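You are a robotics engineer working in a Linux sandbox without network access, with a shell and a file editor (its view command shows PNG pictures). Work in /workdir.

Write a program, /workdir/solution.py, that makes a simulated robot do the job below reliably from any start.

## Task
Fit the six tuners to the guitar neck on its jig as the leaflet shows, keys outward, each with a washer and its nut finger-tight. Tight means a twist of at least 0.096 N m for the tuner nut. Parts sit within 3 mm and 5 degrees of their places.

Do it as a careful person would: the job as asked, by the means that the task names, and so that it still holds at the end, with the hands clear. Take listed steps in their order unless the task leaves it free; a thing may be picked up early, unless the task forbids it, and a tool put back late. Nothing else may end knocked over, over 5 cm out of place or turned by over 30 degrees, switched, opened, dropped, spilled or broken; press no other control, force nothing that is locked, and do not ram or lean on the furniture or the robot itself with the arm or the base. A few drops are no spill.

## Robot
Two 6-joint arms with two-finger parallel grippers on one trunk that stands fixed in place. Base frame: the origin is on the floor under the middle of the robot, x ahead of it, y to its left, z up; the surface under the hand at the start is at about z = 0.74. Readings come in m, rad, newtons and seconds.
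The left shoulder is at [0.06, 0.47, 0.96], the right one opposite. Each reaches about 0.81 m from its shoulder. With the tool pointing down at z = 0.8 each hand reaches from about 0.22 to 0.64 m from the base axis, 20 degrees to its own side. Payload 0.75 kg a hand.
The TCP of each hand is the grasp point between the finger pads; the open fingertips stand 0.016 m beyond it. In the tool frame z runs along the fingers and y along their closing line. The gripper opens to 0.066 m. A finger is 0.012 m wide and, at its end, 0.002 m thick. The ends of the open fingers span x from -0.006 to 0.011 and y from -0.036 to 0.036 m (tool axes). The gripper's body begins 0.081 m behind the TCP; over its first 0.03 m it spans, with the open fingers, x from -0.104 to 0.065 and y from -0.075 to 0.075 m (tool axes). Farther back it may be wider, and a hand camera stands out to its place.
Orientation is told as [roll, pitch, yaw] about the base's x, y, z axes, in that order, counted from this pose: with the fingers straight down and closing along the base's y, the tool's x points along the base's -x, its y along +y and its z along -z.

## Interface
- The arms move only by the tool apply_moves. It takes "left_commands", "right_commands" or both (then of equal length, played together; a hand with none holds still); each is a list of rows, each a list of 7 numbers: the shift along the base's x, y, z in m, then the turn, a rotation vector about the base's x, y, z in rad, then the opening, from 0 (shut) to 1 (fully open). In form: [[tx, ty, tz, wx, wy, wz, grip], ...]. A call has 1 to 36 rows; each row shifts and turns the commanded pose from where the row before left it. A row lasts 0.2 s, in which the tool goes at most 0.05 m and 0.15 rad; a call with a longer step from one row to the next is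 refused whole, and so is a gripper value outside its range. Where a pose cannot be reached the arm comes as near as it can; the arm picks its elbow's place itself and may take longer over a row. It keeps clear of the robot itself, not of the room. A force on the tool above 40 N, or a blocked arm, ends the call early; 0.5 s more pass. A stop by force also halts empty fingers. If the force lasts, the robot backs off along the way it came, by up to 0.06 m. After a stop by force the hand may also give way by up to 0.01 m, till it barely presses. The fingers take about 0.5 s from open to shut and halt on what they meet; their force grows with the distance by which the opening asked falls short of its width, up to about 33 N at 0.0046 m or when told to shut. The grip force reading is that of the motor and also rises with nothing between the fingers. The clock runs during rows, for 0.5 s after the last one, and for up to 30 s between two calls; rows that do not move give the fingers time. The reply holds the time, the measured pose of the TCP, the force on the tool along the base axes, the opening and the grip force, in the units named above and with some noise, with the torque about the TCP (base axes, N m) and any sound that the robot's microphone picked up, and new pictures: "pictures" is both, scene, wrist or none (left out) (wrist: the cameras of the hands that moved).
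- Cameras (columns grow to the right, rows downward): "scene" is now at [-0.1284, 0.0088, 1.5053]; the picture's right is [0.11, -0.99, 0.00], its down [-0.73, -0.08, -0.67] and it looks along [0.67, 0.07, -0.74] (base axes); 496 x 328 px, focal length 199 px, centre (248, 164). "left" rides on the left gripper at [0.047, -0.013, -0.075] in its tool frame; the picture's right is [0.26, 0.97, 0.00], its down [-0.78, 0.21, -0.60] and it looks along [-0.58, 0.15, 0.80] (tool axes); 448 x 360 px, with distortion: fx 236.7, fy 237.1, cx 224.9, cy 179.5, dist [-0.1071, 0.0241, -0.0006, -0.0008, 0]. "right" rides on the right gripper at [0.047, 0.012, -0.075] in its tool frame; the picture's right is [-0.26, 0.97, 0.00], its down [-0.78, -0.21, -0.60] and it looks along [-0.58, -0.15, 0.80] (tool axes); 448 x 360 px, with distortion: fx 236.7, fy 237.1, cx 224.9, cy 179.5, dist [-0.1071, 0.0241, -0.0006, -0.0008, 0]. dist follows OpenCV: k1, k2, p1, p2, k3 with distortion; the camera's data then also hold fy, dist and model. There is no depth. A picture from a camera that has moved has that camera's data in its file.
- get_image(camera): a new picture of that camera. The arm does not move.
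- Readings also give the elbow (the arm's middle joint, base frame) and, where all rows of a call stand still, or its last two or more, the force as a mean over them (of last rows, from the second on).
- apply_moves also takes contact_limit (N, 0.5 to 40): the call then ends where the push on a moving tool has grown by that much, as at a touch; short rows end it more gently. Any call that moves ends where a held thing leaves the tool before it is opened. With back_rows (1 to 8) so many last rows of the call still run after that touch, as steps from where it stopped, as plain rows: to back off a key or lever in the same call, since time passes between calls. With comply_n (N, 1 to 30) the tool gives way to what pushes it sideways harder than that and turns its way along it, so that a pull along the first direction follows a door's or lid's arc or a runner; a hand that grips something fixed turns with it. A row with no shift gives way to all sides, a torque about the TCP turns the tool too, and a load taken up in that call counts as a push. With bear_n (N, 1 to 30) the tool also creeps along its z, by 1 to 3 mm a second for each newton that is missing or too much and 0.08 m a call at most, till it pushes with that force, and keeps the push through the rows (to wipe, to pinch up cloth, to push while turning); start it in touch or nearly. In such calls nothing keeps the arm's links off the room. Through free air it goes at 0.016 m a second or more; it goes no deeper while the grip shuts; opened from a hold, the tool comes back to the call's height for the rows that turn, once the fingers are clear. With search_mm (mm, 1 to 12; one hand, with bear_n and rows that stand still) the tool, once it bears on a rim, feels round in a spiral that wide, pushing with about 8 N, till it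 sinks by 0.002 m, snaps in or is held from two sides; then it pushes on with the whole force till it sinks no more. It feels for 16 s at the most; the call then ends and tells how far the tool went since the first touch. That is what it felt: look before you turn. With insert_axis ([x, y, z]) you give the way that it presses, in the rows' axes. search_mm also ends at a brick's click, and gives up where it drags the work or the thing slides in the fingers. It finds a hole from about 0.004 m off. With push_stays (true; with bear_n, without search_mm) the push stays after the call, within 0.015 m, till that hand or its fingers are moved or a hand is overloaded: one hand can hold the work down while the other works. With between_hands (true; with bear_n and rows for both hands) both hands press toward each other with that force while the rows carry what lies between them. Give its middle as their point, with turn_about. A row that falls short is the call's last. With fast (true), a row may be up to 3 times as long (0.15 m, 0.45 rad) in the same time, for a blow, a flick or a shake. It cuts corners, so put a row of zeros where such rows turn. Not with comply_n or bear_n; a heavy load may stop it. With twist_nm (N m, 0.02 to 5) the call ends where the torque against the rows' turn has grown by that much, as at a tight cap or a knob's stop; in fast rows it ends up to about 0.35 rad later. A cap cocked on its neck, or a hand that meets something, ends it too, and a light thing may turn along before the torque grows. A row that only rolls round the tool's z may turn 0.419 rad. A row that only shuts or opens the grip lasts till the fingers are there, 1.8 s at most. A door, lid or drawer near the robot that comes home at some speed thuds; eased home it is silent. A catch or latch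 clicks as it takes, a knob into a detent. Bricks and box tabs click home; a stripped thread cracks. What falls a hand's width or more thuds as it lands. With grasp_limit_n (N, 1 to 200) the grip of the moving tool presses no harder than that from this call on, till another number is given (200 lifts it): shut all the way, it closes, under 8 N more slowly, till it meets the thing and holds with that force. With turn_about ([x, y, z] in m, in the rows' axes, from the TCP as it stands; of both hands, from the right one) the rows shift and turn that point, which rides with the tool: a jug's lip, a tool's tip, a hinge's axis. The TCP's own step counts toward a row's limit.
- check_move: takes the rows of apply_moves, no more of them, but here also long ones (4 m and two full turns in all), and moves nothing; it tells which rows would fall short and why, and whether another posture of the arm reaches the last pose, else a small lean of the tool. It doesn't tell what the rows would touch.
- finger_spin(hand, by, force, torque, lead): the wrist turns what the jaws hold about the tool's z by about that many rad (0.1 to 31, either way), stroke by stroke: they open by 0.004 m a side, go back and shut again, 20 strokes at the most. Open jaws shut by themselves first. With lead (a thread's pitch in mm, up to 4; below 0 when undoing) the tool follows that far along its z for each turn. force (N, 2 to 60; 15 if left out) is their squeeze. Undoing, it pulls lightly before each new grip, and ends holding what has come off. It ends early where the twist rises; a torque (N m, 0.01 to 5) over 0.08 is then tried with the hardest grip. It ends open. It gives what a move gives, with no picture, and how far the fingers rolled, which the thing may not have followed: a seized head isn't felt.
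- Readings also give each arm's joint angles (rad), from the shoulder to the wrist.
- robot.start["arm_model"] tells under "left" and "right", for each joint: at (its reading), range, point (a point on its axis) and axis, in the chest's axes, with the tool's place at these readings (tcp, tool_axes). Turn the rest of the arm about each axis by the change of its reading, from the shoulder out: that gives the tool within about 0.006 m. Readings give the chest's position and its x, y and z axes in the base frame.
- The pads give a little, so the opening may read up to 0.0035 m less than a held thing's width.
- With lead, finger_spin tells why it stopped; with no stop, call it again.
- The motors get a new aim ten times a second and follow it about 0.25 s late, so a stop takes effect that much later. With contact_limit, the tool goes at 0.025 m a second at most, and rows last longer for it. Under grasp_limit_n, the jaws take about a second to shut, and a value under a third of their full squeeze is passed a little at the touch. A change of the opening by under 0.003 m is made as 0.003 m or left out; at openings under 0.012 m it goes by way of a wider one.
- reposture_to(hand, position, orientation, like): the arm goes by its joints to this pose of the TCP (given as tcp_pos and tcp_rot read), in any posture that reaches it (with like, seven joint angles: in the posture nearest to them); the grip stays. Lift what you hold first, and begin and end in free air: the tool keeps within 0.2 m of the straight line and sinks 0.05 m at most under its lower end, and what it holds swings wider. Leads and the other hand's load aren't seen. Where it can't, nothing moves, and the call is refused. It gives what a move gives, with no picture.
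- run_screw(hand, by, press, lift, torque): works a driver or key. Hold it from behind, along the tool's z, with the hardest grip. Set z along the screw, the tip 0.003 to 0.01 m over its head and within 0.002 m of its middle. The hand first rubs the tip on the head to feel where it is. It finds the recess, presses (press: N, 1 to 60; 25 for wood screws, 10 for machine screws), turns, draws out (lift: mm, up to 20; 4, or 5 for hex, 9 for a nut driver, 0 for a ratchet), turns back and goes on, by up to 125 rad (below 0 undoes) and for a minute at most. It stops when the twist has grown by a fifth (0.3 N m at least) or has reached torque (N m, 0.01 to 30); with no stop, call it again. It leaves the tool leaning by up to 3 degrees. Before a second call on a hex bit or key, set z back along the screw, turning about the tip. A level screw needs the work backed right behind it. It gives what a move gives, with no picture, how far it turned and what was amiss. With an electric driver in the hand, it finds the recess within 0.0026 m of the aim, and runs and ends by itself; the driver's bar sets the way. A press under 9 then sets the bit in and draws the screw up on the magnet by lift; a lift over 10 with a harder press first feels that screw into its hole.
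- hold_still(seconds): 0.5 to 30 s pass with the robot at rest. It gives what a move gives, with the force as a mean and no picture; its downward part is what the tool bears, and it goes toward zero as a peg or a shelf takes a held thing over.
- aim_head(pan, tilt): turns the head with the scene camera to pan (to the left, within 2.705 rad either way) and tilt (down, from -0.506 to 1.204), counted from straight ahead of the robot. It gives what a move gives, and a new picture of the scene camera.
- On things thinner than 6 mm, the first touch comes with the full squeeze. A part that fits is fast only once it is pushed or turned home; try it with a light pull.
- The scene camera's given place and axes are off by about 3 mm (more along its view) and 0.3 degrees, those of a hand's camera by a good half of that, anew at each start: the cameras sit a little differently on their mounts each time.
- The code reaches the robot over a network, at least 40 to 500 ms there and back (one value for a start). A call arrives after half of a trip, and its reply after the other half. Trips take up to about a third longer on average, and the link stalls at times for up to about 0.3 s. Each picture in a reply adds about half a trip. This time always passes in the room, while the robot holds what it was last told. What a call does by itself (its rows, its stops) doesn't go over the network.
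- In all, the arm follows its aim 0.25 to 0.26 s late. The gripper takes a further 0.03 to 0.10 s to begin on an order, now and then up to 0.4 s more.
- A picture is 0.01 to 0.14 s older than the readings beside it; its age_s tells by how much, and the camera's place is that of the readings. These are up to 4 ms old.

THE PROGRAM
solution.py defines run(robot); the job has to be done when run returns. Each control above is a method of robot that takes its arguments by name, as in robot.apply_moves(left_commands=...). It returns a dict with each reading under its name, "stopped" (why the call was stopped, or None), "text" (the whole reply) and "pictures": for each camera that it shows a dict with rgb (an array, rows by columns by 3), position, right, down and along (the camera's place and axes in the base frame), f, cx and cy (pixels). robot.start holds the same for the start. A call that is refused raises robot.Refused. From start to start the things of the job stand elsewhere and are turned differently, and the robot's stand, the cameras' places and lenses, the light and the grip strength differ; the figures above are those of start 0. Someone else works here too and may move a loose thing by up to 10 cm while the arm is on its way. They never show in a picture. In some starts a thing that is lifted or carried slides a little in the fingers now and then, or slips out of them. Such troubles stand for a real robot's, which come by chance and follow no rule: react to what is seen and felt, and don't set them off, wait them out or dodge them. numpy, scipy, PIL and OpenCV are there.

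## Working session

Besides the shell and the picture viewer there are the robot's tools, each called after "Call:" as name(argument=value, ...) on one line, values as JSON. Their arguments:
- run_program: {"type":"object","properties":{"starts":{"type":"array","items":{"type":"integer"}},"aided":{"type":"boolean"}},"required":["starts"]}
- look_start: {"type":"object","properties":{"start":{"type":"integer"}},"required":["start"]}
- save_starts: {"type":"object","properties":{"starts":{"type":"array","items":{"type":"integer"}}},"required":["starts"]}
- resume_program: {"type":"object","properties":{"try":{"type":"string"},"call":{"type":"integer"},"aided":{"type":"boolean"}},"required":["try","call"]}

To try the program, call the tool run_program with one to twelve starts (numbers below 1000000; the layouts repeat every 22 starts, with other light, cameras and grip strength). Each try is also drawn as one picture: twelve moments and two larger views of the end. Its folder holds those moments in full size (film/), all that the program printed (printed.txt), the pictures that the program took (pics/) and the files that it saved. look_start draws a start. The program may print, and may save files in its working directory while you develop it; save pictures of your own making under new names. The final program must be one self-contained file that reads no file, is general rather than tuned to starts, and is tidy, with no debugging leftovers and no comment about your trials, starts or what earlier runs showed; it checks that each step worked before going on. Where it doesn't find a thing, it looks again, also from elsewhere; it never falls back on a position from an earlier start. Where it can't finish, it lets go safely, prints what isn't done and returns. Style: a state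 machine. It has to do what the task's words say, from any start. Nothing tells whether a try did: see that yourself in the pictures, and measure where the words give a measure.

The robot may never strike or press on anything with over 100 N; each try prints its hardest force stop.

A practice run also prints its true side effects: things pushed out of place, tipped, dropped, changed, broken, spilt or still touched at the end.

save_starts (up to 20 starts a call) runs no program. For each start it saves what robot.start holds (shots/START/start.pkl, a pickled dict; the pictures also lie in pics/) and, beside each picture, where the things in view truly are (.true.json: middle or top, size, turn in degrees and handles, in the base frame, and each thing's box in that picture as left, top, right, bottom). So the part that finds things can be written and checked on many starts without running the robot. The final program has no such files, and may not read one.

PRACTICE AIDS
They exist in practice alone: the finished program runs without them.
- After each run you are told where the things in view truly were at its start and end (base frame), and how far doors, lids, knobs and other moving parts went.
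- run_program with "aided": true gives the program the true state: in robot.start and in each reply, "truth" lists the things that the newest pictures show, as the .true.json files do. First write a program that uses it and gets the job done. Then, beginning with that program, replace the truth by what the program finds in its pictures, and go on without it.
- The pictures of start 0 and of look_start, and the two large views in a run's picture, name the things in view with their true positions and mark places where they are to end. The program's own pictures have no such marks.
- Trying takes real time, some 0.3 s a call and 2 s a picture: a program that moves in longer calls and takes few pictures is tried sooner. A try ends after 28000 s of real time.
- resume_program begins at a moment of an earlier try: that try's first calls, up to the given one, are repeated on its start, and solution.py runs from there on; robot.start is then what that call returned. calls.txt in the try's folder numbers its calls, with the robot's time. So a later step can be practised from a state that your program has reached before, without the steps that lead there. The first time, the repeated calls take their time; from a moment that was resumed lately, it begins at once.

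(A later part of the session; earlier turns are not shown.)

```bash
cd /workdir/dev; cat src/20_view.py src/30_fingers_plate.py src/40_tuner.py
```

```text
# ---------------------------------------------------------------- pictures

def camera_pose(picture):
    u, _, vt = np.linalg.svd(np.array([picture["right"], picture["down"], picture["along"]], float).T)
    return frame(u @ vt, picture["position"])


def sample(image, uv):
    if image.ndim == 3:
        return np.stack([sample(channel, uv) for channel in cv2.split(image)], -1)
    return map_coordinates(image, [uv[..., 1], uv[..., 0]], order=1, cval=np.nan)


class View:
    """A picture together with its camera's pose and lens."""

    def __init__(self, picture, hand=None):
        self.rgb = picture["rgb"].astype(np.float32)
        self.red, self.green, self.blue = cv2.split(self.rgb)
        self.grey = self.rgb.mean(2)
        self.focal = np.array([picture["f"], picture.get("fy", picture["f"])])
        self.centre = np.array([picture["cx"], picture["cy"]])
        self.lens = np.array(picture.get("dist", np.zeros(5)), float)
        self.hidden = np.zeros(self.grey.shape, np.uint8)
        self.pose = camera_pose(picture)
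        if hand:
            self.joints, self.opening, self.tool = hand.joints, hand.opening, hand.pose
            self.pose = self.tool @ hand.mount
            for side in (-1, 1):
                self.hide(place(self.tool, finger_hull(side, self.opening)), 2)

    @property
    def eye(self):
        return self.pose[:3, 3]

    def project(self, points):
        local = (np.asarray(points) - self.eye) @ self.pose[:3, :3]
        depth = np.maximum(local[..., 2], MM)
        x, y = local[..., 0] / depth, local[..., 1] / depth
        r2 = np.minimum(x * x + y * y, 3)
        k1, k2, p1, p2, k3 = self.lens
        gain = 1 + r2 * (k1 + r2 * (k2 + r2 * k3))
        return np.stack([x * gain + 2 * p1 * x * y + p2 * (r2 + 2 * x * x),
                         y * gain + p1 * (r2 + 2 * y * y) + 2 * p2 * x * y], -1) * self.focal + self.centre

    def at_height(self, uv, z):
        """Where the rays through the pixels meet the level z."""
        matrix = np.array([[self.focal[0], 0, self.centre[0]], [0, self.focal[1], self.centre[1]], [0, 0, 1]])
        xy = cv2.undistortPoints(np.asarray(uv, float).reshape(-1, 1, 2), matrix, self.lens).reshape(-1, 2)
        rays = np.c_[xy, np.ones(len(xy))] @ self.pose[:3, :3].T
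        return self.eye + rays * ((z - self.eye[2]) / np.minimum(rays[:, 2], -1e-3))[:, None]

    def silhouette(self, points, margin=0):
        mask = np.zeros_like(self.hidden)
        hull = cv2.convexHull(np.round(np.clip(self.project(points), -2000, 2000) * 8).astype(np.int32))
        cv2.fillConvexPoly(mask, hull, 1, shift=3)
        return cv2.dilate(mask, np.ones((2 * margin + 1,) * 2, np.uint8)) if margin else mask

    def hide(self, points, margin=0):
        """Leave out the part of the picture that a convex body covers."""
        self.hidden |= self.silhouette(points, margin)

    def open_at(self, uv):
        return sample(self.hidden.astype(np.float32), uv) < 0.01

    def plan(self, image, T, half, step):
        """The image as seen from above on the xy plane of T; NaN where it is hidden."""
        xs, ys = (np.arange(-round(h / step), round(h / step) + 1) * step for h in half)
        grid = np.stack(np.meshgrid(xs, ys, [0.0], indexing="ij"), -1)[:, :, 0]
        uv = self.project(place(T, grid))
        return np.where(self.open_at(uv), sample(image, uv), np.nan)


class Edges:
    """Points on a thing's outline, across which a grey image brightens along `normals`, or a colour image changes."""

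    def __init__(self, image, points, tangents, normals, step, weight=1.0, check=None):
        self.image, self.points, self.tangents, self.normals = image, points, tangents, normals
        self.step, self.weight, self.check = step, weight, check

    def measure(self, view, T, radius):
        """Search the picture across each projected point for the edge; gives the hits."""
        uv = view.project(place(T, self.points))
        along = unit(view.project(place(T, self.points + self.tangents * 1e-4)) - uv)
        across = along[:, ::-1] * [1, -1]
        outward = view.project(place(T, self.points + self.normals * 1e-4)) - uv
        across *= np.sign((outward * across).sum(1))[:, None]
        offsets = np.arange(-radius - 1.5, radius + 1.51, 0.5)
        profile = sample(self.image, uv[:, None] + across[:, None] * offsets[:, None])
        rise = profile[:, 4:] - profile[:, :-4]
        rise = np.nan_to_num(norm(rise, 2) if rise.ndim == 3 else rise, nan=-999)
        best = np.clip(rise.argmax(1), 1, rise.shape[1] - 2)
        before, peak, after = (rise[np.arange(len(rise)), best + k] for k in (-1, 0, 1))
        offset = offsets[best + 2] + 0.25 * (before - after) / np.minimum(before - 2 * peak + after, -1e-6)
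        good = (peak > self.step) & (peak >= np.maximum(before, after)) & (np.minimum(before, after) > -900)
        hits = uv + across * np.where(good, offset, 0)[:, None]
        visible = view.open_at(uv)
        good &= visible & view.open_at(hits)
        if self.check:
            good &= self.check(hits, across)
        return self.points[good], hits[good], across[good], np.full(good.sum(), self.weight), visible.sum()


class Fit:
    """The pose at which a thing's outline matches a picture, near a guess with the given spread along `axes`."""

    def __init__(self, view, outline, guess, spread, radii=(6, 4, 2.5, 1.5), axes=np.eye(3)):
        x = np.zeros(6)

        def pose(x):
            return frame(rot(axes @ x[3:]) @ guess[:3, :3], guess[:3, 3] + axes @ x[:3])

        def misses(x):
            return ((view.project(place(pose(x), points)) - hits) * across).sum(1)

        for radius in radii:
            found = [edges.measure(view, pose(x), radius) for edges in outline(view, pose(x))]
            points, hits, across, weights = (np.concatenate([f[k] for f in found]) for k in range(4))
            scale = max(0.4, radius / 4)
            for _ in range(4):
                miss = misses(x)
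                J = np.stack([(misses(x + 1e-6 * e) - miss) / 1e-6 for e in np.eye(6)], 1)
                w = weights / (1 + (miss / scale) ** 2) / (2 * scale) ** 2
                information = J.T @ (J * w[:, None])
                x = x - np.linalg.solve(information + np.diag(spread ** -2), J.T @ (w * miss) + x / spread ** 2)
        self.pose = pose(x)
        self.count = int((np.abs(misses(x)) < 0.8).sum())
        self.share = self.count / max(sum(f[4] for f in found), 1)


def best_fit(view, outline, guesses, freedom):
    return max((Fit(view, outline, guess, freedom, (3, 2, 1.5, 1.5)) for guess in guesses), key=lambda fit: fit.count)


def around(guess, reach, step=1.5 * MM):
    """The guess shifted level over a round grid."""
    shifts = lattice(*[np.arange(-(reach // step), reach // step + 1) * step] * 2, [0])
    return [moved(guess, shift) for shift in shifts if norm(shift) < reach + step / 2]


def spread(across, height, tilt, yaw):
    return np.array([across * MM, across * MM, height * MM, tilt * DEG, tilt * DEG, yaw * DEG])


def facing(view, T, points, normals):
    """Which of the upright walls under these points the camera sees."""
    return ((place(inverse(T), view.eye) - points) * normals).sum(1) > 0


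class Pattern:
    """What a level thing looks like from above: polygons that are bright (+), dark (-) or either (0)."""

    def __init__(self, step, *layers):
        self.step = step
        cells = np.ceil(np.abs(np.vstack([corners[:, :2] for corners, _ in layers])).max(0) / step).astype(int)
        self.half, values = cells * step, np.zeros(2 * cells + 1, np.float32)
        for corners, value in layers:
            cv2.fillPoly(values, [np.round((corners[:, :2] / step + cells)[:, ::-1] * 8).astype(np.int32)], value, shift=3)
        self.values = np.where(values > 0, values / values[values > 0].sum(), values / -values[values < 0].sum())

    def search(self, view, image, guess, reach, yaws):
        """The best pose within reach of the guess, and how well it matches (up to 1)."""
        matches = []
        for yaw in yaws:
            T = guess @ flat((0, 0, 0), yaw * DEG)
            plan = np.ma.masked_invalid(view.plan(image, T, self.half + reach, self.step))
            plan = plan.filled(plan.mean() if plan.count() else 0).astype(np.float32)
            contrast, mean, power = (cv2.matchTemplate(values, weights / 2, cv2.TM_CCORR) for values, weights in
                                     ((plan, self.values), (plan, np.abs(self.values)), (plan ** 2, np.abs(self.values))))
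            scores = contrast / np.sqrt(np.maximum(power - mean ** 2, 0) + 150)
            shift = np.unravel_index(scores.argmax(), scores.shape) - (np.array(scores.shape) - 1) / 2
            matches.append((T @ flat([*shift * self.step, 0]), float(scores.max())))
        return max(matches, key=lambda match: match[1])


def grown(corners, margin):
    return corners + np.sign(corners - corners.mean(0)) * margin


def disc(centre, radius):
    return circle((*centre[:2], 0), radius, 16)[0]


def level(T, z):
    """The pose set upright at the height z."""
    return flat([*T[:2, 3], z], yaw_of(T))


# ---------------------------------------------------------------- the fingers in the picture

def finger_outline(view, _):
    back, across = np.linspace(0.002, 0.04, 14), np.linspace(0.2, 0.8, 7)
    (left, right), half, parts = (-0.002, 0.0074), view.opening / 2, []
    for side in (-1, 1):
        parts += [(np.c_[left - 0.3775 * back, side * (half + 0.109 * back), TIP_Z - back],
                   np.tile([0.3775, -side * 0.109, 1], (14, 1)), np.tile([-1, 0, 0], (14, 1))),
                  (np.c_[left + (right - left) * across, np.full(7, side * half), np.full(7, TIP_Z)],
                   np.tile([1, 0, 0], (7, 1)), np.tile([0, 0, 1], (7, 1))),
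                  (np.c_[right + 0.0002 + 0.211 * back, side * (half + 0.0031 + 0.405 * back), TIP_Z - back][:7],
                   np.tile([-0.211, -side * 0.405, 1], (7, 1)), np.tile([0.3, side, 0], (7, 1)))]
    return [Edges(view.rgb.max(2), *joined(parts), 10)]


# ---------------------------------------------------------------- the jig

PLATE_TOP, POCKET_DEPTH = 0.756, 0.004
PLATE = rectangle(-0.0431, 0.0431, -0.077, 0.073)
POCKET = rectangle(-0.01025, 0.01025, -0.0113, 0.0113)
SEATS = np.array([[x, y, 0] for y in (0.038, 0, -0.038) for x in (0.025, -0.025)])
JIG_POINTS = np.vstack([lattice(steps(-0.07, 0.07, 0.007), steps(-0.09, 0.085, 0.007), [-0.004]),
                        lattice(steps(-0.043, 0.043, 0.005), steps(-0.077, 0.073, 0.005), [0]),
                        lattice(steps(-0.048, 0.048, 0.008), steps(0.085, 0.56, 0.008), [-0.004]),
                        lattice(steps(-0.048, 0.048, 0.008), steps(0.48, 0.54, 0.008), [0.01, 0.03])])
PLATE_PATTERN = Pattern(MM, (grown(PLATE, 0.011), -1), (PLATE, 1), *[(POCKET + seat[:2], -3) for seat in SEATS])
LEAFLET_PATTERN = Pattern(4 * MM, (rectangle(-0.02, 0.02, -0.28, 0.28), -1), (rectangle(0, 0.02, -0.225, 0.225), 0),
                          (rectangle(0, 0.02, -0.205, 0.205), 1))


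def is_red(view):
    return (view.red > 1.9 * view.green) & (view.red > 1.9 * view.blue) & (view.red > 60)


def plate_outline(view, T):
    parts = [polygon(PLATE, 0, 0.004, 0.03)]
    for seat in SEATS:
        points, tangents, normals = polygon(POCKET + seat[:2], 0, 0.003)
        parts.append((points, tangents, -normals))
    points, tangents, normals = joined(parts)
    wall = facing(view, T, points, normals)
    redness, red = view.red - 1.45 * view.green, is_red(view).astype(np.float32)

    def red_inside(hits, across):
        return sample(red, hits + 3 * across) > 0.5

    return [Edges(redness, points[k], tangents[k], -normals[k], 12, weight, red_inside)
            for k, weight in ((~wall, 1.0), (wall, 0.01))]


def locate_plate(view, guess):
    """The plate's pose in a hand picture whose camera may be a few centimetres and degrees off."""
    rough, _ = PLATE_PATTERN.search(view, is_red(view) * 100.0, guess, 0.05, np.arange(-10, 11, 2.5))
    return Fit(view, plate_outline, rough, spread(20, 20, 8, 8), (12, 9, 6, 4, 2.5, 1.5, 1.5))


def find_leaflet(scene, plate):
    """The middle of the leaflet's lower edge, with x pointing to its back."""
    return LEAFLET_PATTERN.search(scene, scene.blue, level(moved(plate, [0.17, 0.2, 0]), TABLE), np.array([0.11, 0.2]),
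                                  np.arange(-25, 26, 2))


def fit_mount(hand, views):
    """The camera's place on the hand, from where the fingers show in its pictures."""
    view = views[0]
    view.rgb = np.sort([v.rgb for v in views], axis=0)[-2]
    view.hidden[:] = 0
    view.pose = hand.given_mount
    tries = [Fit(view, finger_outline, flat(shift), spread(6, 6, 0.15, 0.15), (12, 9, 6, 4, 2.5, 1.5))
             for shift in np.vstack([np.zeros(3), np.eye(3), -np.eye(3)]) * 0.003]
    fit = max(tries, key=lambda f: f.count)
    return inverse(fit.pose) @ hand.given_mount, fit.share


def calibrate(sightings, plate):
    """Solve for each arm's joint offsets and for the plate's pose.

    sightings: for each hand a list of (joints, the plate's pose in the camera frame).
    """
    hands = list(sightings)
    mounts = [hand.mount for hand in hands]
    prior = np.r_[[0.008, 0.008, 2 * DEG], np.tile(np.r_[[0.03, 0.015, 0.015, 0.08, 0.04, 0.04], [0.002] * 3,
                                                         [0.3 * MM] * 3, [0.2 * DEG] * 3], len(hands))]

    def apply(x):
        for hand, mount, own in zip(hands, mounts, x[3:].reshape(len(hands), -1)):
            hand.offsets, hand.shift, hand.tip = own[:6], own[6:9], own[9:12]
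            hand.mount = turned(mount, rot(own[12:]), np.array([0, 0, TIP_Z]))
        return moved(plate, [x[0], x[1], 0]) @ flat((0, 0, 0), x[2])

    def misses(x):
        T, out = apply(x), []
        for hand in hands:
            for joints, seen in sightings[hand]:
                S = hand.pose_at(joints) @ hand.mount @ seen
                out += [(S[:3, 3] - T[:3, 3]) / (0.4 * MM), rotvec(S[:3, :3] @ T[:3, :3].T) / (0.15 * DEG)]
        return np.concatenate(out + [x / prior])

    solution = least_squares(misses, np.zeros(len(prior)), x_scale=prior, loss="soft_l1", f_scale=2)
    return apply(solution.x), np.sqrt(np.mean(solution.fun ** 2))


# ---------------------------------------------------------------- the tuners
# A tuner's frame stands at the foot of its post, with the key along +x.

PINCH = np.array([0.003, 0, 0.008])
BODY, BODY_TOP = rectangle(-0.0096, 0.0096, -0.0106, 0.0106), 0.0114
BUSH_RADIUS, BUSH_TOP, POST_RADIUS, POST_TOP = 0.0049, 0.033, 0.0028, 0.0433
KEY_MIDDLE, KEY_TOP = 0.0307, 0.011
KEY = np.array([[KEY_MIDDLE + 0.0083 * np.sign(c) * abs(c) ** 0.725, 0.01055 * np.sign(s) * abs(s) ** 0.725]
                for c, s in circle((0, 0, 0), 1, 28)[0][:, :2]])
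TUNER_BASE_POINTS = np.vstack([lattice(steps(-0.01, 0.01, 0.004), steps(-0.011, 0.011, 0.004), [0.012]),
                               lattice(steps(0.022, 0.039, 0.004), steps(-0.0105, 0.0105, 0.004), [KEY_TOP])])
TUNER_POINTS = np.vstack([TUNER_BASE_POINTS, cylinder(BUSH_RADIUS, 0.018, 0.024), cylinder(BUSH_RADIUS, 0.028, BUSH_TOP),
                          cylinder(POST_RADIUS, 0.038, POST_TOP)])


def in_sight(view, T, points, solids, margin=1):
    """Which of the points lie clear of the solids' outlines in the picture."""
    cover = sum(view.silhouette(place(T, solid), margin) for solid in solids).astype(np.float32)
    return sample(cover, view.project(place(T, points))) < 0.01


def tuner_outline(view, T):
    points, tangents, normals = polygon(KEY, KEY_TOP, 1, 0.25)
    wall = facing(view, T, points, normals)
    parts = [((points, tangents, normals), ~wall, 1.0), ((points, tangents, normals), wall, 0.3),
             (polygon(BODY, BODY_TOP, 0.0015), True, 0.6)]
    solids = [cylinder(BUSH_RADIUS, BODY_TOP, BUSH_TOP), cylinder(POST_RADIUS, BUSH_TOP, POST_TOP),
              prism(rectangle(0.01, 0.0225, -0.002, 0.002), 0.007, 0.011)]
    edges = []
    for (points, tangents, normals), chosen, weight in parts:
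        keep = chosen & in_sight(view, T, points, solids)
        edges.append(Edges(view.blue, points[keep], tangents[keep], -normals[keep], 10, weight))
    return edges


def flanks(view, T, centre, radius, low, high):
    """The two lines along which the camera's rays graze an upright cylinder."""
    aside = np.cross(UP, unit((place(inverse(T), view.eye) - centre) * [1, 1, 0]))
    axis = centre + steps(low, high, 0.0007)[:, None] * UP
    return joined([(axis + side * radius, np.tile(UP, (len(axis), 1)), np.tile(side, (len(axis), 1))) for side in (aside, -aside)])


def post_edges(view, T, foot=np.zeros(3)):
    return joined([circle(foot + UP * POST_TOP, POST_RADIUS - 0.0004, 20), flanks(view, T, foot, POST_RADIUS, 0.036, POST_TOP - MM)])


def posts_outline(view, T):
    return [Edges(view.rgb, *joined([post_edges(view, T, seat - UP * POCKET_DEPTH) for seat in SEATS]), 14)]


def whole_tuner_outline(view, T):
    return tuner_outline(view, T) + [Edges(view.rgb, *post_edges(view, T), 14, 0.6)]


def find_post(view, T, reach):
    """Where near its place the picture best shows the end of a tuner's post, an evenly coloured disc with a clear rim.

    Gives the level shift from that place, and how good the likeness is.
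    """
    step, half = 0.25 * MM, (0.0035 + reach,) * 2
    plan = np.dstack([view.plan(channel, raised(T, POST_TOP), half, step) for channel in cv2.split(np.sqrt(view.rgb))])
    slopes = np.stack(np.gradient(np.nan_to_num(plan), axis=(0, 1)), -1)
    grid = np.moveaxis(np.mgrid[-14:15, -14:15], 0, -1) * step

    def mean(values, weights):
        return cv2.matchTemplate(values.astype(np.float32), (weights / weights.sum()).astype(np.float32), cv2.TM_CCORR)

    rough = mean(norm(norm(slopes, 3), 2), norm(grid, 2) < 1.7 * MM)
    rim = [mean(norm(slopes @ way, 2), np.exp(-0.5 * (norm(grid - way * 2.55 * MM, 2) / step) ** 2))
           for way in circle((0, 0, 0), 1, 16)[0][:, :2]]
    likeness = np.log(np.add(rim, 0.05)).mean(0) - np.log(rough + 0.08)
    shift = np.unravel_index(likeness.argmax(), likeness.shape) - (np.array(likeness.shape) - 1) / 2
    return T[:3, :2] @ shift * step, float(likeness.max())


def sits_flat(view, seat):
    """Whether the tuner stands upright in its pocket rather than with an edge on the rim."""
    fit = Fit(view, whole_tuner_outline, seat, spread(0.5, 0.3, 0.5, 1), (3, 2, 1.5, 1.5))
    trace("sits", fit.count, round(fit.share, 2), (fit.pose[:3, 3] - seat[:3, 3]) * 1e3, round(find_post(view, seat, MM)[1], 2), find_post(view, seat, 0.011)[0] * 1e3, round(find_post(view, seat, 0.011)[1], 2))
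    return fit.share > 0.45 and find_post(view, seat, MM)[1] > 0.25


def find_tuners(view):
    """Fits of the upright tuners that a hand picture shows well."""
    step, half = 0.0015, 0.3
    below = flat([*view.eye[:2], TABLE + KEY_TOP])
    plan = view.plan(view.blue, below, (half, half), step)
    light = np.log(np.nan_to_num(plan, nan=np.nanmedian(plan)) + 8).astype(np.float32)
    round_spot = cv2.getStructuringElement(cv2.MORPH_ELLIPSE, (9, 9))
    solid = cv2.morphologyEx(light, cv2.MORPH_OPEN, round_spot)
    raised_spots = cv2.morphologyEx(solid, cv2.MORPH_TOPHAT, cv2.getStructuringElement(cv2.MORPH_ELLIPSE, (19, 19)))
    _, _, stats, centres = cv2.connectedComponentsWithStats((raised_spots > 0.35).astype(np.uint8))
    probes = np.array([[x, y, BODY_TOP] for x in (-0.007, 0, 0.007) for y in (-0.008, 0.008)]
                      + [[x, 0, KEY_TOP] for x in (0.013, 0.016, 0.019)])
    gaps = np.array([[x, y, KEY_TOP] for x in (0.014, 0.018) for y in (-0.009, -0.006, 0.006, 0.009)])
    fits = []
    for area, centre in zip(stats[1:, 4] * step ** 2, centres[1:]):
        key = place(below, [*(centre[::-1] * step - half), -KEY_TOP])
        if not 1.5e-4 < area < 6e-4 or norm(key[:2] - view.eye[:2]) > 1.6 * (view.eye[2] - TABLE):
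            continue

        def contrast(T):
            on, off = (np.nan_to_num(sample(view.blue, view.project(place(T, p)))) for p in (probes, gaps))
            return np.sqrt(on).mean() - np.sqrt(off).mean()

        guess = max((flat(key, yaw) @ flat([-KEY_MIDDLE, 0, 0]) for yaw in np.arange(0, 360, 5) * DEG), key=contrast)
        fit = Fit(view, tuner_outline, guess, spread(4, 1.0, 0.3, 10), (3, 2.5, 1.5, 1.5))
        if fit.share > 0.66 and fit.count > 42:
            fits.append(fit)
    return fits
```

```bash
cd /workdir/dev; cat src/45_neck.py src/50_board.py src/60_room.py src/70_job.py
```

```text
# ---------------------------------------------------------------- the neck
# Its frame stands on the headstock's face, amid the six holes, with the heel along +y.

HEAD_THICKNESS, HOLE_RADIUS, FRETBOARD_TOP = 0.015, 0.00522, 0.012
NECK_BALANCE, NECK_SEAT = 0.243, 0.022
HEAD = np.array([[-0.012, -0.086], [0.041, -0.072], [0.039, 0.06], [0.024, 0.077], [-0.024, 0.077], [-0.039, 0.06],
                 [-0.041, -0.066]])
HEAD_POINTS = lattice(steps(-0.041, 0.041, 0.004), steps(-0.082, 0.09, 0.004), [0])
NECK_POINTS = np.vstack([HEAD_POINTS, lattice(steps(-0.027, 0.027, 0.006), steps(0.094, 0.548, 0.006), [FRETBOARD_TOP + 0.002])])
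HEAD_PATTERN = Pattern(3 * MM, (rectangle(-0.056, 0.056, -0.1, 0.14), -1), (rectangle(-0.024, 0.024, 0.07, 0.1), 1), (HEAD, 1))
HOLES_PATTERN = Pattern(MM, *[(disc(seat, radius), value) for radius, value in ((0.009, 1), (0.005, -1)) for seat in SEATS])


def head_outline(view, T):
    points, tangents, normals = polygon(HEAD, 0, 0.003)
    rim = ~facing(view, T, points, normals) & (points[:, 1] < 0.07)
    return [Edges(view.red, *joined([circle(seat, HOLE_RADIUS, 20) for seat in SEATS]), 25),
            Edges(view.rgb, points[rim], tangents[rim], normals[rim], 20)]


def spot_neck(scene, guess):
    return HEAD_PATTERN.search(scene, scene.red - scene.blue, guess, np.array([0.2, 0.3]), range(-30, 31, 5))


def locate_neck(view, guess, reach=0.06, turn=24):
    rough, _ = HOLES_PATTERN.search(view, view.red, guess, reach, np.arange(-turn, turn + 1, 3))
    return Fit(view, head_outline, rough, spread(5, 5, 3, 4), (8, 6, 4, 2.5, 1.5, 1.5))


# ---------------------------------------------------------------- the peg board, washers and nuts
# A washer's or nut's frame stands in the middle of its top face; a nut has flats towards +x and -x.

BOARD, BOARD_TOP, PEG_TOP = rectangle(-0.0725, 0.0725, -0.055, 0.055), TABLE + 0.012, 0.008
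WASHER_RADIUS, WASHER_THICKNESS = 0.009, 0.0016
NUT_WIDTH, NUT_THICKNESS, BORE_RADIUS, THREAD_PITCH = 0.014, 0.0063, 0.005, 0.001
HEXAGON = circle((0, 0, 0), NUT_WIDTH / np.sqrt(3), 6)[0][:, :2] @ rot_z(np.pi / 2)[:2, :2].T
WASHER_PEGS = lattice([-0.051, -0.017], [-0.034, 0, 0.034], [PEG_TOP + WASHER_THICKNESS])
NUT_PEGS = lattice([0.017, 0.051], [-0.034, 0, 0.034], [PEG_TOP + NUT_THICKNESS])
BOARD_POINTS = np.vstack([lattice(steps(-0.0725, 0.0725, 0.005), steps(-0.055, 0.055, 0.005), [0]),
                          *[circle([*peg[:2], PEG_TOP + 0.002], 0.0065, 8)[0] for peg in (*WASHER_PEGS, *NUT_PEGS)]])
BOARD_PATTERN = Pattern(3 * MM, (grown(BOARD, 0.015), -1), (BOARD, 1),
                        *[(disc(peg, 0.011), 0) for peg in (*WASHER_PEGS, *NUT_PEGS)])


def board_outline(view, T):
    points, tangents, normals = polygon(BOARD, 0, 0.005, 0.06)
    wall = facing(view, T, points, normals)
    return [Edges(view.blue, points[k], tangents[k], -normals[k], 20, weight) for k, weight in ((~wall, 1.0), (wall, 0.2))]


def spot_board(scene, guess):
    return BOARD_PATTERN.search(scene, scene.blue, guess, 0.3, range(-90, 90, 6))


def locate_board(view, guess, reach=0.11):
    rough, _ = BOARD_PATTERN.search(view, view.blue, guess, reach, np.arange(-36, 37, 3))
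    return Fit(view, board_outline, rough, spread(4, 1.5, 0.3, 3), (8, 6, 4, 2.5, 1.5))


def brass_end_ahead(view, board):
    """The full board's pose, turned so that +x points to the nuts."""
    rings = np.vstack([circle(peg, 0.0061, 12)[0] for peg in NUT_PEGS])
    return max([board, board @ flat((0, 0, 0), np.pi)],
               key=lambda T: np.nansum(sample(view.green - view.blue, view.project(place(T, rings)))))


def washer_outline(view, T):
    parts = []
    for radius, outward in ((WASHER_RADIUS, 1), (HOLE_RADIUS, -1)):
        points, tangents, normals = circle((0, 0, 0), radius, int(radius * 4400))
        wall = facing(view, T, points, outward * normals)
        parts.append((points - UP * WASHER_THICKNESS * wall[:, None], tangents, outward * normals))
    return [Edges(view.rgb.max(2), *joined(parts), 12)]


def nut_outline(view, T):
    top, bottom = polygon(HEXAGON, 0, 0.0012), polygon(HEXAGON, -NUT_THICKNESS, 0.0012)
    wall = facing(view, T, top[0], top[2])
    return [Edges(view.rgb, *joined([top, [column[wall] for column in bottom], circle((0, 0, 0), BORE_RADIUS, 24)]), 14)]


def has_washer(view, foot):
    """Whether a grey ring covers the yellow wood round this post."""
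    inner, outer = (view.project(circle(foot + UP * WASHER_TOP, radius, 36)[0]) for radius in (0.0074, 0.012))
    inner, outer = (np.nanmedian(sample(view.red - view.blue, uv[view.open_at(uv)])) for uv in (inner, outer))
    trace("washer %.0f %.0f" % (inner, outer))
    return inner < 0.5 * outer


class Kind:
    """Washers or nuts, with the grips that take one off its peg and off a level surface, by lean and azimuth."""

    def __init__(self, name, pegs, outline, width, thickness, reach_down, azimuths, pinch, shut):
        self.name, self.pegs, self.outline, self.width, self.thickness = name, pegs, outline, width, thickness
        self.pinch, self.shut, self.opening = pinch, shut, width + 0.011
        self.body = cylinder(WASHER_RADIUS, -thickness, 0)
        self.peg_grips, self.flat_grips = (
            np.array([[tips(-UP * depth, azimuth * DEG, lean) for azimuth in azimuths] for lean in RING_LEANS])
            for tips, depth in ((tips_at, reach_down), (tips_on, thickness - HOVER)))

    def locate(self, view, guess, reach):
        return best_fit(view, self.outline, around(guess, reach), spread(2, 0.5, 1.5, 5))


class Ring:
    """A washer or nut that is still to be fitted; it is on a peg, or else lies flat somewhere."""

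    def __init__(self, kind, peg=None, pose=None):
        self.kind, self.peg, self.pose, self.misses = kind, peg, pose, 0

    @property
    def grips(self):
        return self.kind.flat_grips if self.peg is None else self.kind.peg_grips


RING_LEANS, HOVER = np.array([0, 12, 22, 30, -12, -22, -30, -36, -41, -45, -48, -51]) * DEG, 0.004
HEAD_FACE = NECK_SEAT + POCKET_DEPTH
WASHER_TOP = HEAD_FACE + WASHER_THICKNESS
LOOSE_NUT_TOP, TIGHT_NUT_TOP = 0.0402, WASHER_TOP + NUT_THICKNESS
WASHER = Kind("washer", WASHER_PEGS, washer_outline, 2 * WASHER_RADIUS, WASHER_THICKNESS, 0.007, range(0, 360, 15), 0.0153, 0.0145)
NUT = Kind("nut", NUT_PEGS, nut_outline, NUT_WIDTH, NUT_THICKNESS, 0.009, range(30, 360, 60), 0.0126, 0)


# ---------------------------------------------------------------- what stands where

STAND_POINTS = np.vstack([lattice([STAND_FRONT + 0.008], steps(-0.7, 0.7, 0.008), steps(0.77, STAND_TOP + 0.008, 0.012)),
                          lattice([0.08, 0.11, 0.14], steps(-0.7, 0.7, 0.02), [STAND_TOP + 0.008])])
LEAFLET_POINTS = np.array([[LEAFLET_SLOPE * z - 0.008, y, z] for y in steps(-LEAFLET_SIZE[0] - 0.008, LEAFLET_SIZE[0] + 0.008, 0.012)
                           for z in steps(0, LEAFLET_SIZE[1] + 0.008, 0.012)])


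class Room:
    """The last seen poses of the things on the table."""

    def __init__(self):
        self.plate = self.leaflet = self.neck = self.neck_place = self.board = None
        self.loose_tuners = []
        self.used_spots = []
        self.neck_on = False
        self.seated, self.washers, self.nuts, self.tight = [], [], [], []
        self.rings = [Ring(kind, peg) for kind in (WASHER, NUT) for peg in kind.pegs]

    def set_board(self, pose):
        self.board = pose
        for ring in self.rings:
            if ring.peg is not None:
                ring.pose = pose @ flat(ring.peg)

    def seat(self, index):
        """The pose of a tuner in its pocket, key outward."""
        return self.plate @ flat(SEATS[index] - UP * POCKET_DEPTH, 0 if SEATS[index, 0] > 0 else np.pi)

    def obstacles(self, apart_from=None):
        """Points on everything that the gripper must not touch, leaving out the part at the given pose and what lies under it."""
        things = [(np.eye(4), STAND_POINTS), (self.plate, JIG_POINTS), (self.leaflet, LEAFLET_POINTS),
                  (self.neck, NECK_POINTS), (self.board, BOARD_POINTS)]
        parts = [(T, TUNER_POINTS) for T in self.loose_tuners + [self.seat(k) for k in self.seated]]
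        parts += [(self.seat(k), cylinder(WASHER_RADIUS, WASHER_TOP, TIGHT_NUT_TOP)) for k in self.tight]
        parts += [(ring.pose, ring.kind.body) for ring in self.rings if ring.pose is not None]
        things += [(T, points) for T, points in parts if apart_from is None or apart(T, apart_from) > 0.008]
        points = np.vstack([place(T, points) for T, points in things if T is not None])
        if self.neck_on and apart_from is not None and apart(apart_from, self.plate) < 0.06:
            points = points[points[:, 2] > self.neck[2, 3] + MM]
        elif apart_from is not None:
            points = points[norm(points[:, :2] - apart_from[:2, 3], 1) > 0.009]
        return points


def apart(A, B):
    return norm(A[:2, 3] - B[:2, 3])


# ---------------------------------------------------------------- the job

SURVEY_SPOTS = [(0.3, -0.32), (0.5, -0.4), (0.65, -0.2), (0.28, -0.12), (0.61, -0.03), (0.42, 0.05), (0.58, 0.15), (0.68, -0.38),
                (0.68, -0.08), (0.24, -0.42), (0.22, -0.22), (0.22, -0.03), (0.42, -0.25), (0.42, -0.1), (0.55, -0.12),
                (0.42, -0.52), (0.6, -0.52), (0.42, 0.22), (0.55, 0.05), (0.3, 0.12)]

TUNER_LEANS, TUNER_AZIMUTHS, _ = np.vstack([lattice([0, 12, 22, 30, 38, 45, -12, -24, -36, -44], range(0, 360, 10), [0]),
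                                            lattice([-51, -55, -59], range(0, 360, 3), [0])]).T
TUNER_GRIPS = np.array([tool_at(UP * (0.025 if lean > -40 else 0.029), attitude(azimuth * DEG, lean * DEG),
                                PINCH + UP * (0 if lean > -40 else 0.003)) for lean, azimuth in zip(TUNER_LEANS, TUNER_AZIMUTHS)])
CARRYING_COST = 0.6 * (TUNER_LEANS / 45) ** 2
SEATING_COST = (CARRYING_COST + np.where(TUNER_LEANS < -24, np.inf, 1.2 * (TUNER_LEANS / 45) ** 2)
                + np.interp(np.abs(wrap(TUNER_AZIMUTHS, 360)), [0, 40, 70, 100, 135, 160], [4, 2.5, 0.6, 0, 0, 0.4]))
REGRIP_COST = 2.0
TIP_IN, DRAG_FORCE, DRAG_WEIGHT, SWAY_FORCE = 5 * DEG, 1.3, 1.8, 0.8


NECK_GRIPS = [tool_at([0, NECK_BALANCE, 0.003 + 0.024 * np.sin(tilt * DEG) * 0.4], rot_y(tilt * DEG) @ attitude(yaw * DEG, lean * DEG), [0, 0, 0.006])
              for tilt in (0, 8, 15, 22) for lean, yaw in ((0, -90), (0, 90), (-15, -90), (-30, -90))]
NECK_OPENING = 0.06

RING_GRIP, RELAY_COST = 10, 12
POST_YAWS = np.arange(0, 360, 10) * DEG
STROKE_OPENING, STROKE_GRIP, SNUG_TWIST, TIGHT_TWIST = 0.03, 23, 0.1, 0.16
PRISED_OPENING, LOWEST_TIPS = NUT_WIDTH - 0.00035, WASHER_TOP + 0.0019
FLAT = 60 * DEG

MOST_VISITS = {"find_things": 3, "search_tuners": 14, "pick_tuner": 50, "take_tuner_out": 14, "pick_neck": 8, "choose_ring": 36,
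               "press_washer": 20, "check_nut": 70, "grip_nut": 400, "recover": 12}


class Job:
    """A state machine: each state is a method that does one step, checks it and returns the next state."""

    def __init__(self, robot):
        self.robot = robot
        self.left, self.right = self.hands = [Hand(robot, name) for name in ("left", "right")]
        self.room = Room()
        self.hand = self.held = self.trouble = None
        self.failed_grips = []
        self.visits = Counter()

    def step(self, state):
        """Carry out one state and give the next."""
        name = state.__name__
        self.visits[name] += 1
        if self.visits[name] > MOST_VISITS.get(name, np.inf):
            self.trouble = f"{self.trouble or 'it did not work'}, and {name} was tried too often"
            return self.give_up
        try:
            return state()
        except (Trouble, self.robot.Refused) as trouble:
            trace("!! TROUBLE", type(trouble).__name__, trouble, self.robot.n)
            self.trouble = trouble
            return None if state in (self.give_up, self.finish) else self.recover

    def next_step(self):
        room = self.room
        if len(room.seated) < 6:
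            return self.choose_tuner
        if not room.neck_on:
            return self.check_tuners
        if len(room.tight) < len(room.nuts):
            return self.plan_strokes
        if len(room.tight) < 6:
            return self.choose_ring
        return self.finish

    def finish(self):
        for hand in self.hands:
            self.park(hand)

    # ------------------------------------------------------------ looking

    def park(self, hand):
        spot = frame(attitude(0, 0), hand.shoulder + [0.24, 0.05 * np.sign(hand.shoulder[1]), 0])
        if norm(hand.pose[:3, 3] - spot[:3, 3]) > 0.03:
            hand.travel(spot, 0.87)

    def take(self, hand):
        """Have the table to this hand alone."""
        self.park(self.left if hand is self.right else self.right)
        return hand

    def overview(self, pan=0.0):
        for hand in self.hands:
            self.park(hand)
        return View(self.robot.aim_head(pan=pan, tilt=0.9)["pictures"]["scene"])

    def viewpoints(self, hand, target, distance, aside=0):
        """Free poses from which the hand's camera has the target in the middle or aside by some degrees, each with a cost."""
        ray = rot_y(aside * DEG) @ hand.mount[:3, 2]
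        poses = np.array([tool_at(target, attitude(yaw * DEG, lean * DEG), hand.mount[:3, 3] + ray * distance)
                          for yaw in range(0, 360, 12) for lean in (37, 25, 12, 0, -12, -24)])
        obstacles = self.room.obstacles()
        poses = poses[hand.margin(poses) > 0.1]
        poses = [T for T in poses if OPEN_HAND.clearance(T, obstacles) > 0.012]
        return [(np.arccos(-T[2, :3] @ ray) + 0.08 * abs(hand.joints_for(T)[5] - hand.joints[5]) + 0.01 * aside
                 + 0.3 * (hand is self.left), hand, T) for T in poses]

    def look_at(self, target, distance, hands=None, alone=True, asides=(0,)):
        """A hand picture of the target, from as nearly above as an arm can get."""
        for further in (1, 1.3, 1.7):
            choices = [choice for hand in hands or self.hands for aside in asides
                       for choice in self.viewpoints(hand, target, distance * further, aside)]
            if choices:
                _, hand, T = min(choices, key=lambda choice: choice[0])
                if alone:
                    self.take(hand)
                hand.grip = 1.0
                hand.travel(T)
                return hand.look()
        raise Trouble("no camera gets a view of the place")

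    def relocate(self, guess, locate, distance, in_scene, hands=None):
        """A view and a fit of a thing, which may have been moved since it was last seen."""
        for _ in range(4):
            view = self.look_at(guess[:3, 3], distance, hands)
            fit = locate(view, guess)
            trace("relocate", round(fit.share, 2), (fit.pose[:3, 3] - guess[:3, 3]) * 1e3, wrap(yaw_of(fit.pose) - yaw_of(guess)) / DEG)
            if fit.share > 0.5 and apart(fit.pose, guess) < 0.035:
                return view, fit.pose
            guess = level(fit.pose, guess[2, 3]) if fit.share > 0.5 else in_scene(self.overview(), guess)[0]
        raise Trouble("the neck or the peg board is no longer to be found")

    def sight_board(self):
        view, pose = self.relocate(self.room.board, locate_board, 0.2, spot_board)
        self.room.set_board(level(pose, BOARD_TOP))
        return view

    def sight_loose_neck(self):
        view, pose = self.relocate(self.room.neck, locate_neck, 0.2, spot_neck, [self.right])
        if pose[2, 3] < TABLE + HEAD_THICKNESS + 0.007:
            pose = self.room.neck_place = level(pose, TABLE + HEAD_THICKNESS)
        self.room.neck = pose
        return view

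    # ------------------------------------------------------------ getting ready

    def find_things(self):
        room = self.room
        for pan in (0.0, 0.2, -0.2):
            scene = self.overview(pan)
            room.plate, plate = PLATE_PATTERN.search(scene, is_red(scene) * 100.0, flat([0.48, 0, PLATE_TOP]),
                                                     np.array([0.2, 0.3]), (-5, 0, 5))
            room.leaflet, leaflet = find_leaflet(scene, room.plate)
            scene.hide(place(room.plate, JIG_POINTS))
            room.neck, neck = spot_neck(scene, flat([0.33, 0, TABLE + HEAD_THICKNESS]))
            room.board, board = spot_board(scene, flat([0.5, -0.2, BOARD_TOP]))
            trace("scores", plate, leaflet, neck, board)
            if min(plate, leaflet, neck, board) > 0.3:
                for hand in self.hands:
                    hand.leaflet = room.leaflet
                return self.calibrate_arms
        raise Trouble("the jig, the neck or the peg board was not found")

    def calibrate_arms(self):
        sightings = {}
        for hand in self.hands:
            self.take(hand)
            poses = []
            for distance in (0.187, 0.24, 0.3):
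                if len(poses) < 20:
                    poses += [T for _, _, T in self.viewpoints(hand, self.room.plate[:3, 3], distance) if T[2, 3] > 0.81]
            chosen = [max(poses, key=lambda T: hand.joints_for(T)[5])]
            while len(chosen) < 6:
                chosen.append(max(poses, key=lambda T: min(angle_between(T, S) + 3 * norm(T[:3, 2] - S[:3, 2]) for S in chosen)))
            views, sightings[hand] = [], []
            for T in sorted(chosen, key=lambda T: hand.joints_for(T)[5]):
                hand.travel(T)
                views.append(hand.look())
                fit = locate_plate(views[-1], self.room.plate)
                if fit.share > 0.5:
                    sightings[hand].append((hand.joints, inverse(views[-1].pose) @ fit.pose))
            hand.mount, share = fit_mount(hand, views)
            trace(hand.name, len(sightings[hand]), "fingers", share)
        self.room.plate, misfit = calibrate(sightings, self.room.plate)
        trace("plate", self.room.plate[:3, 3] * 1e3, yaw_of(self.room.plate) / DEG, misfit)
        return self.survey

    def note_tuners(self, view):
        """Add the loose tuners that the picture shows to the list, or put their poses right."""
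        room = self.room
        for fit in find_tuners(view):
            T = level(fit.pose, TABLE)
            if min(apart(T, room.seat(k)) for k in range(6)) > 0.03:
                room.loose_tuners = [S for S in room.loose_tuners if apart(S, T) > 0.018] + [T]

    def survey(self):
        room = self.room
        view = self.sight_board()
        room.set_board(brass_end_ahead(view, room.board))
        self.note_tuners(view)
        self.note_tuners(self.sight_loose_neck())
        trace("board", room.board[:3, 3] * 1e3, yaw_of(room.board) / DEG, "neck", room.neck[:3, 3] * 1e3, yaw_of(room.neck) / DEG)
        return self.search_tuners

    def search_tuners(self):
        room = self.room
        for spot in SURVEY_SPOTS:
            if len(room.loose_tuners) + len(room.seated) >= 6:
                break
            self.note_tuners(self.look_at(np.array([*spot, TABLE]), 0.22))
        trace([(*(T[:2, 3] * 1e3).round(), round(yaw_of(T) / DEG)) for T in room.loose_tuners])
        if not room.loose_tuners:
            raise Trouble("no more tuners were found")
        return self.choose_tuner
```

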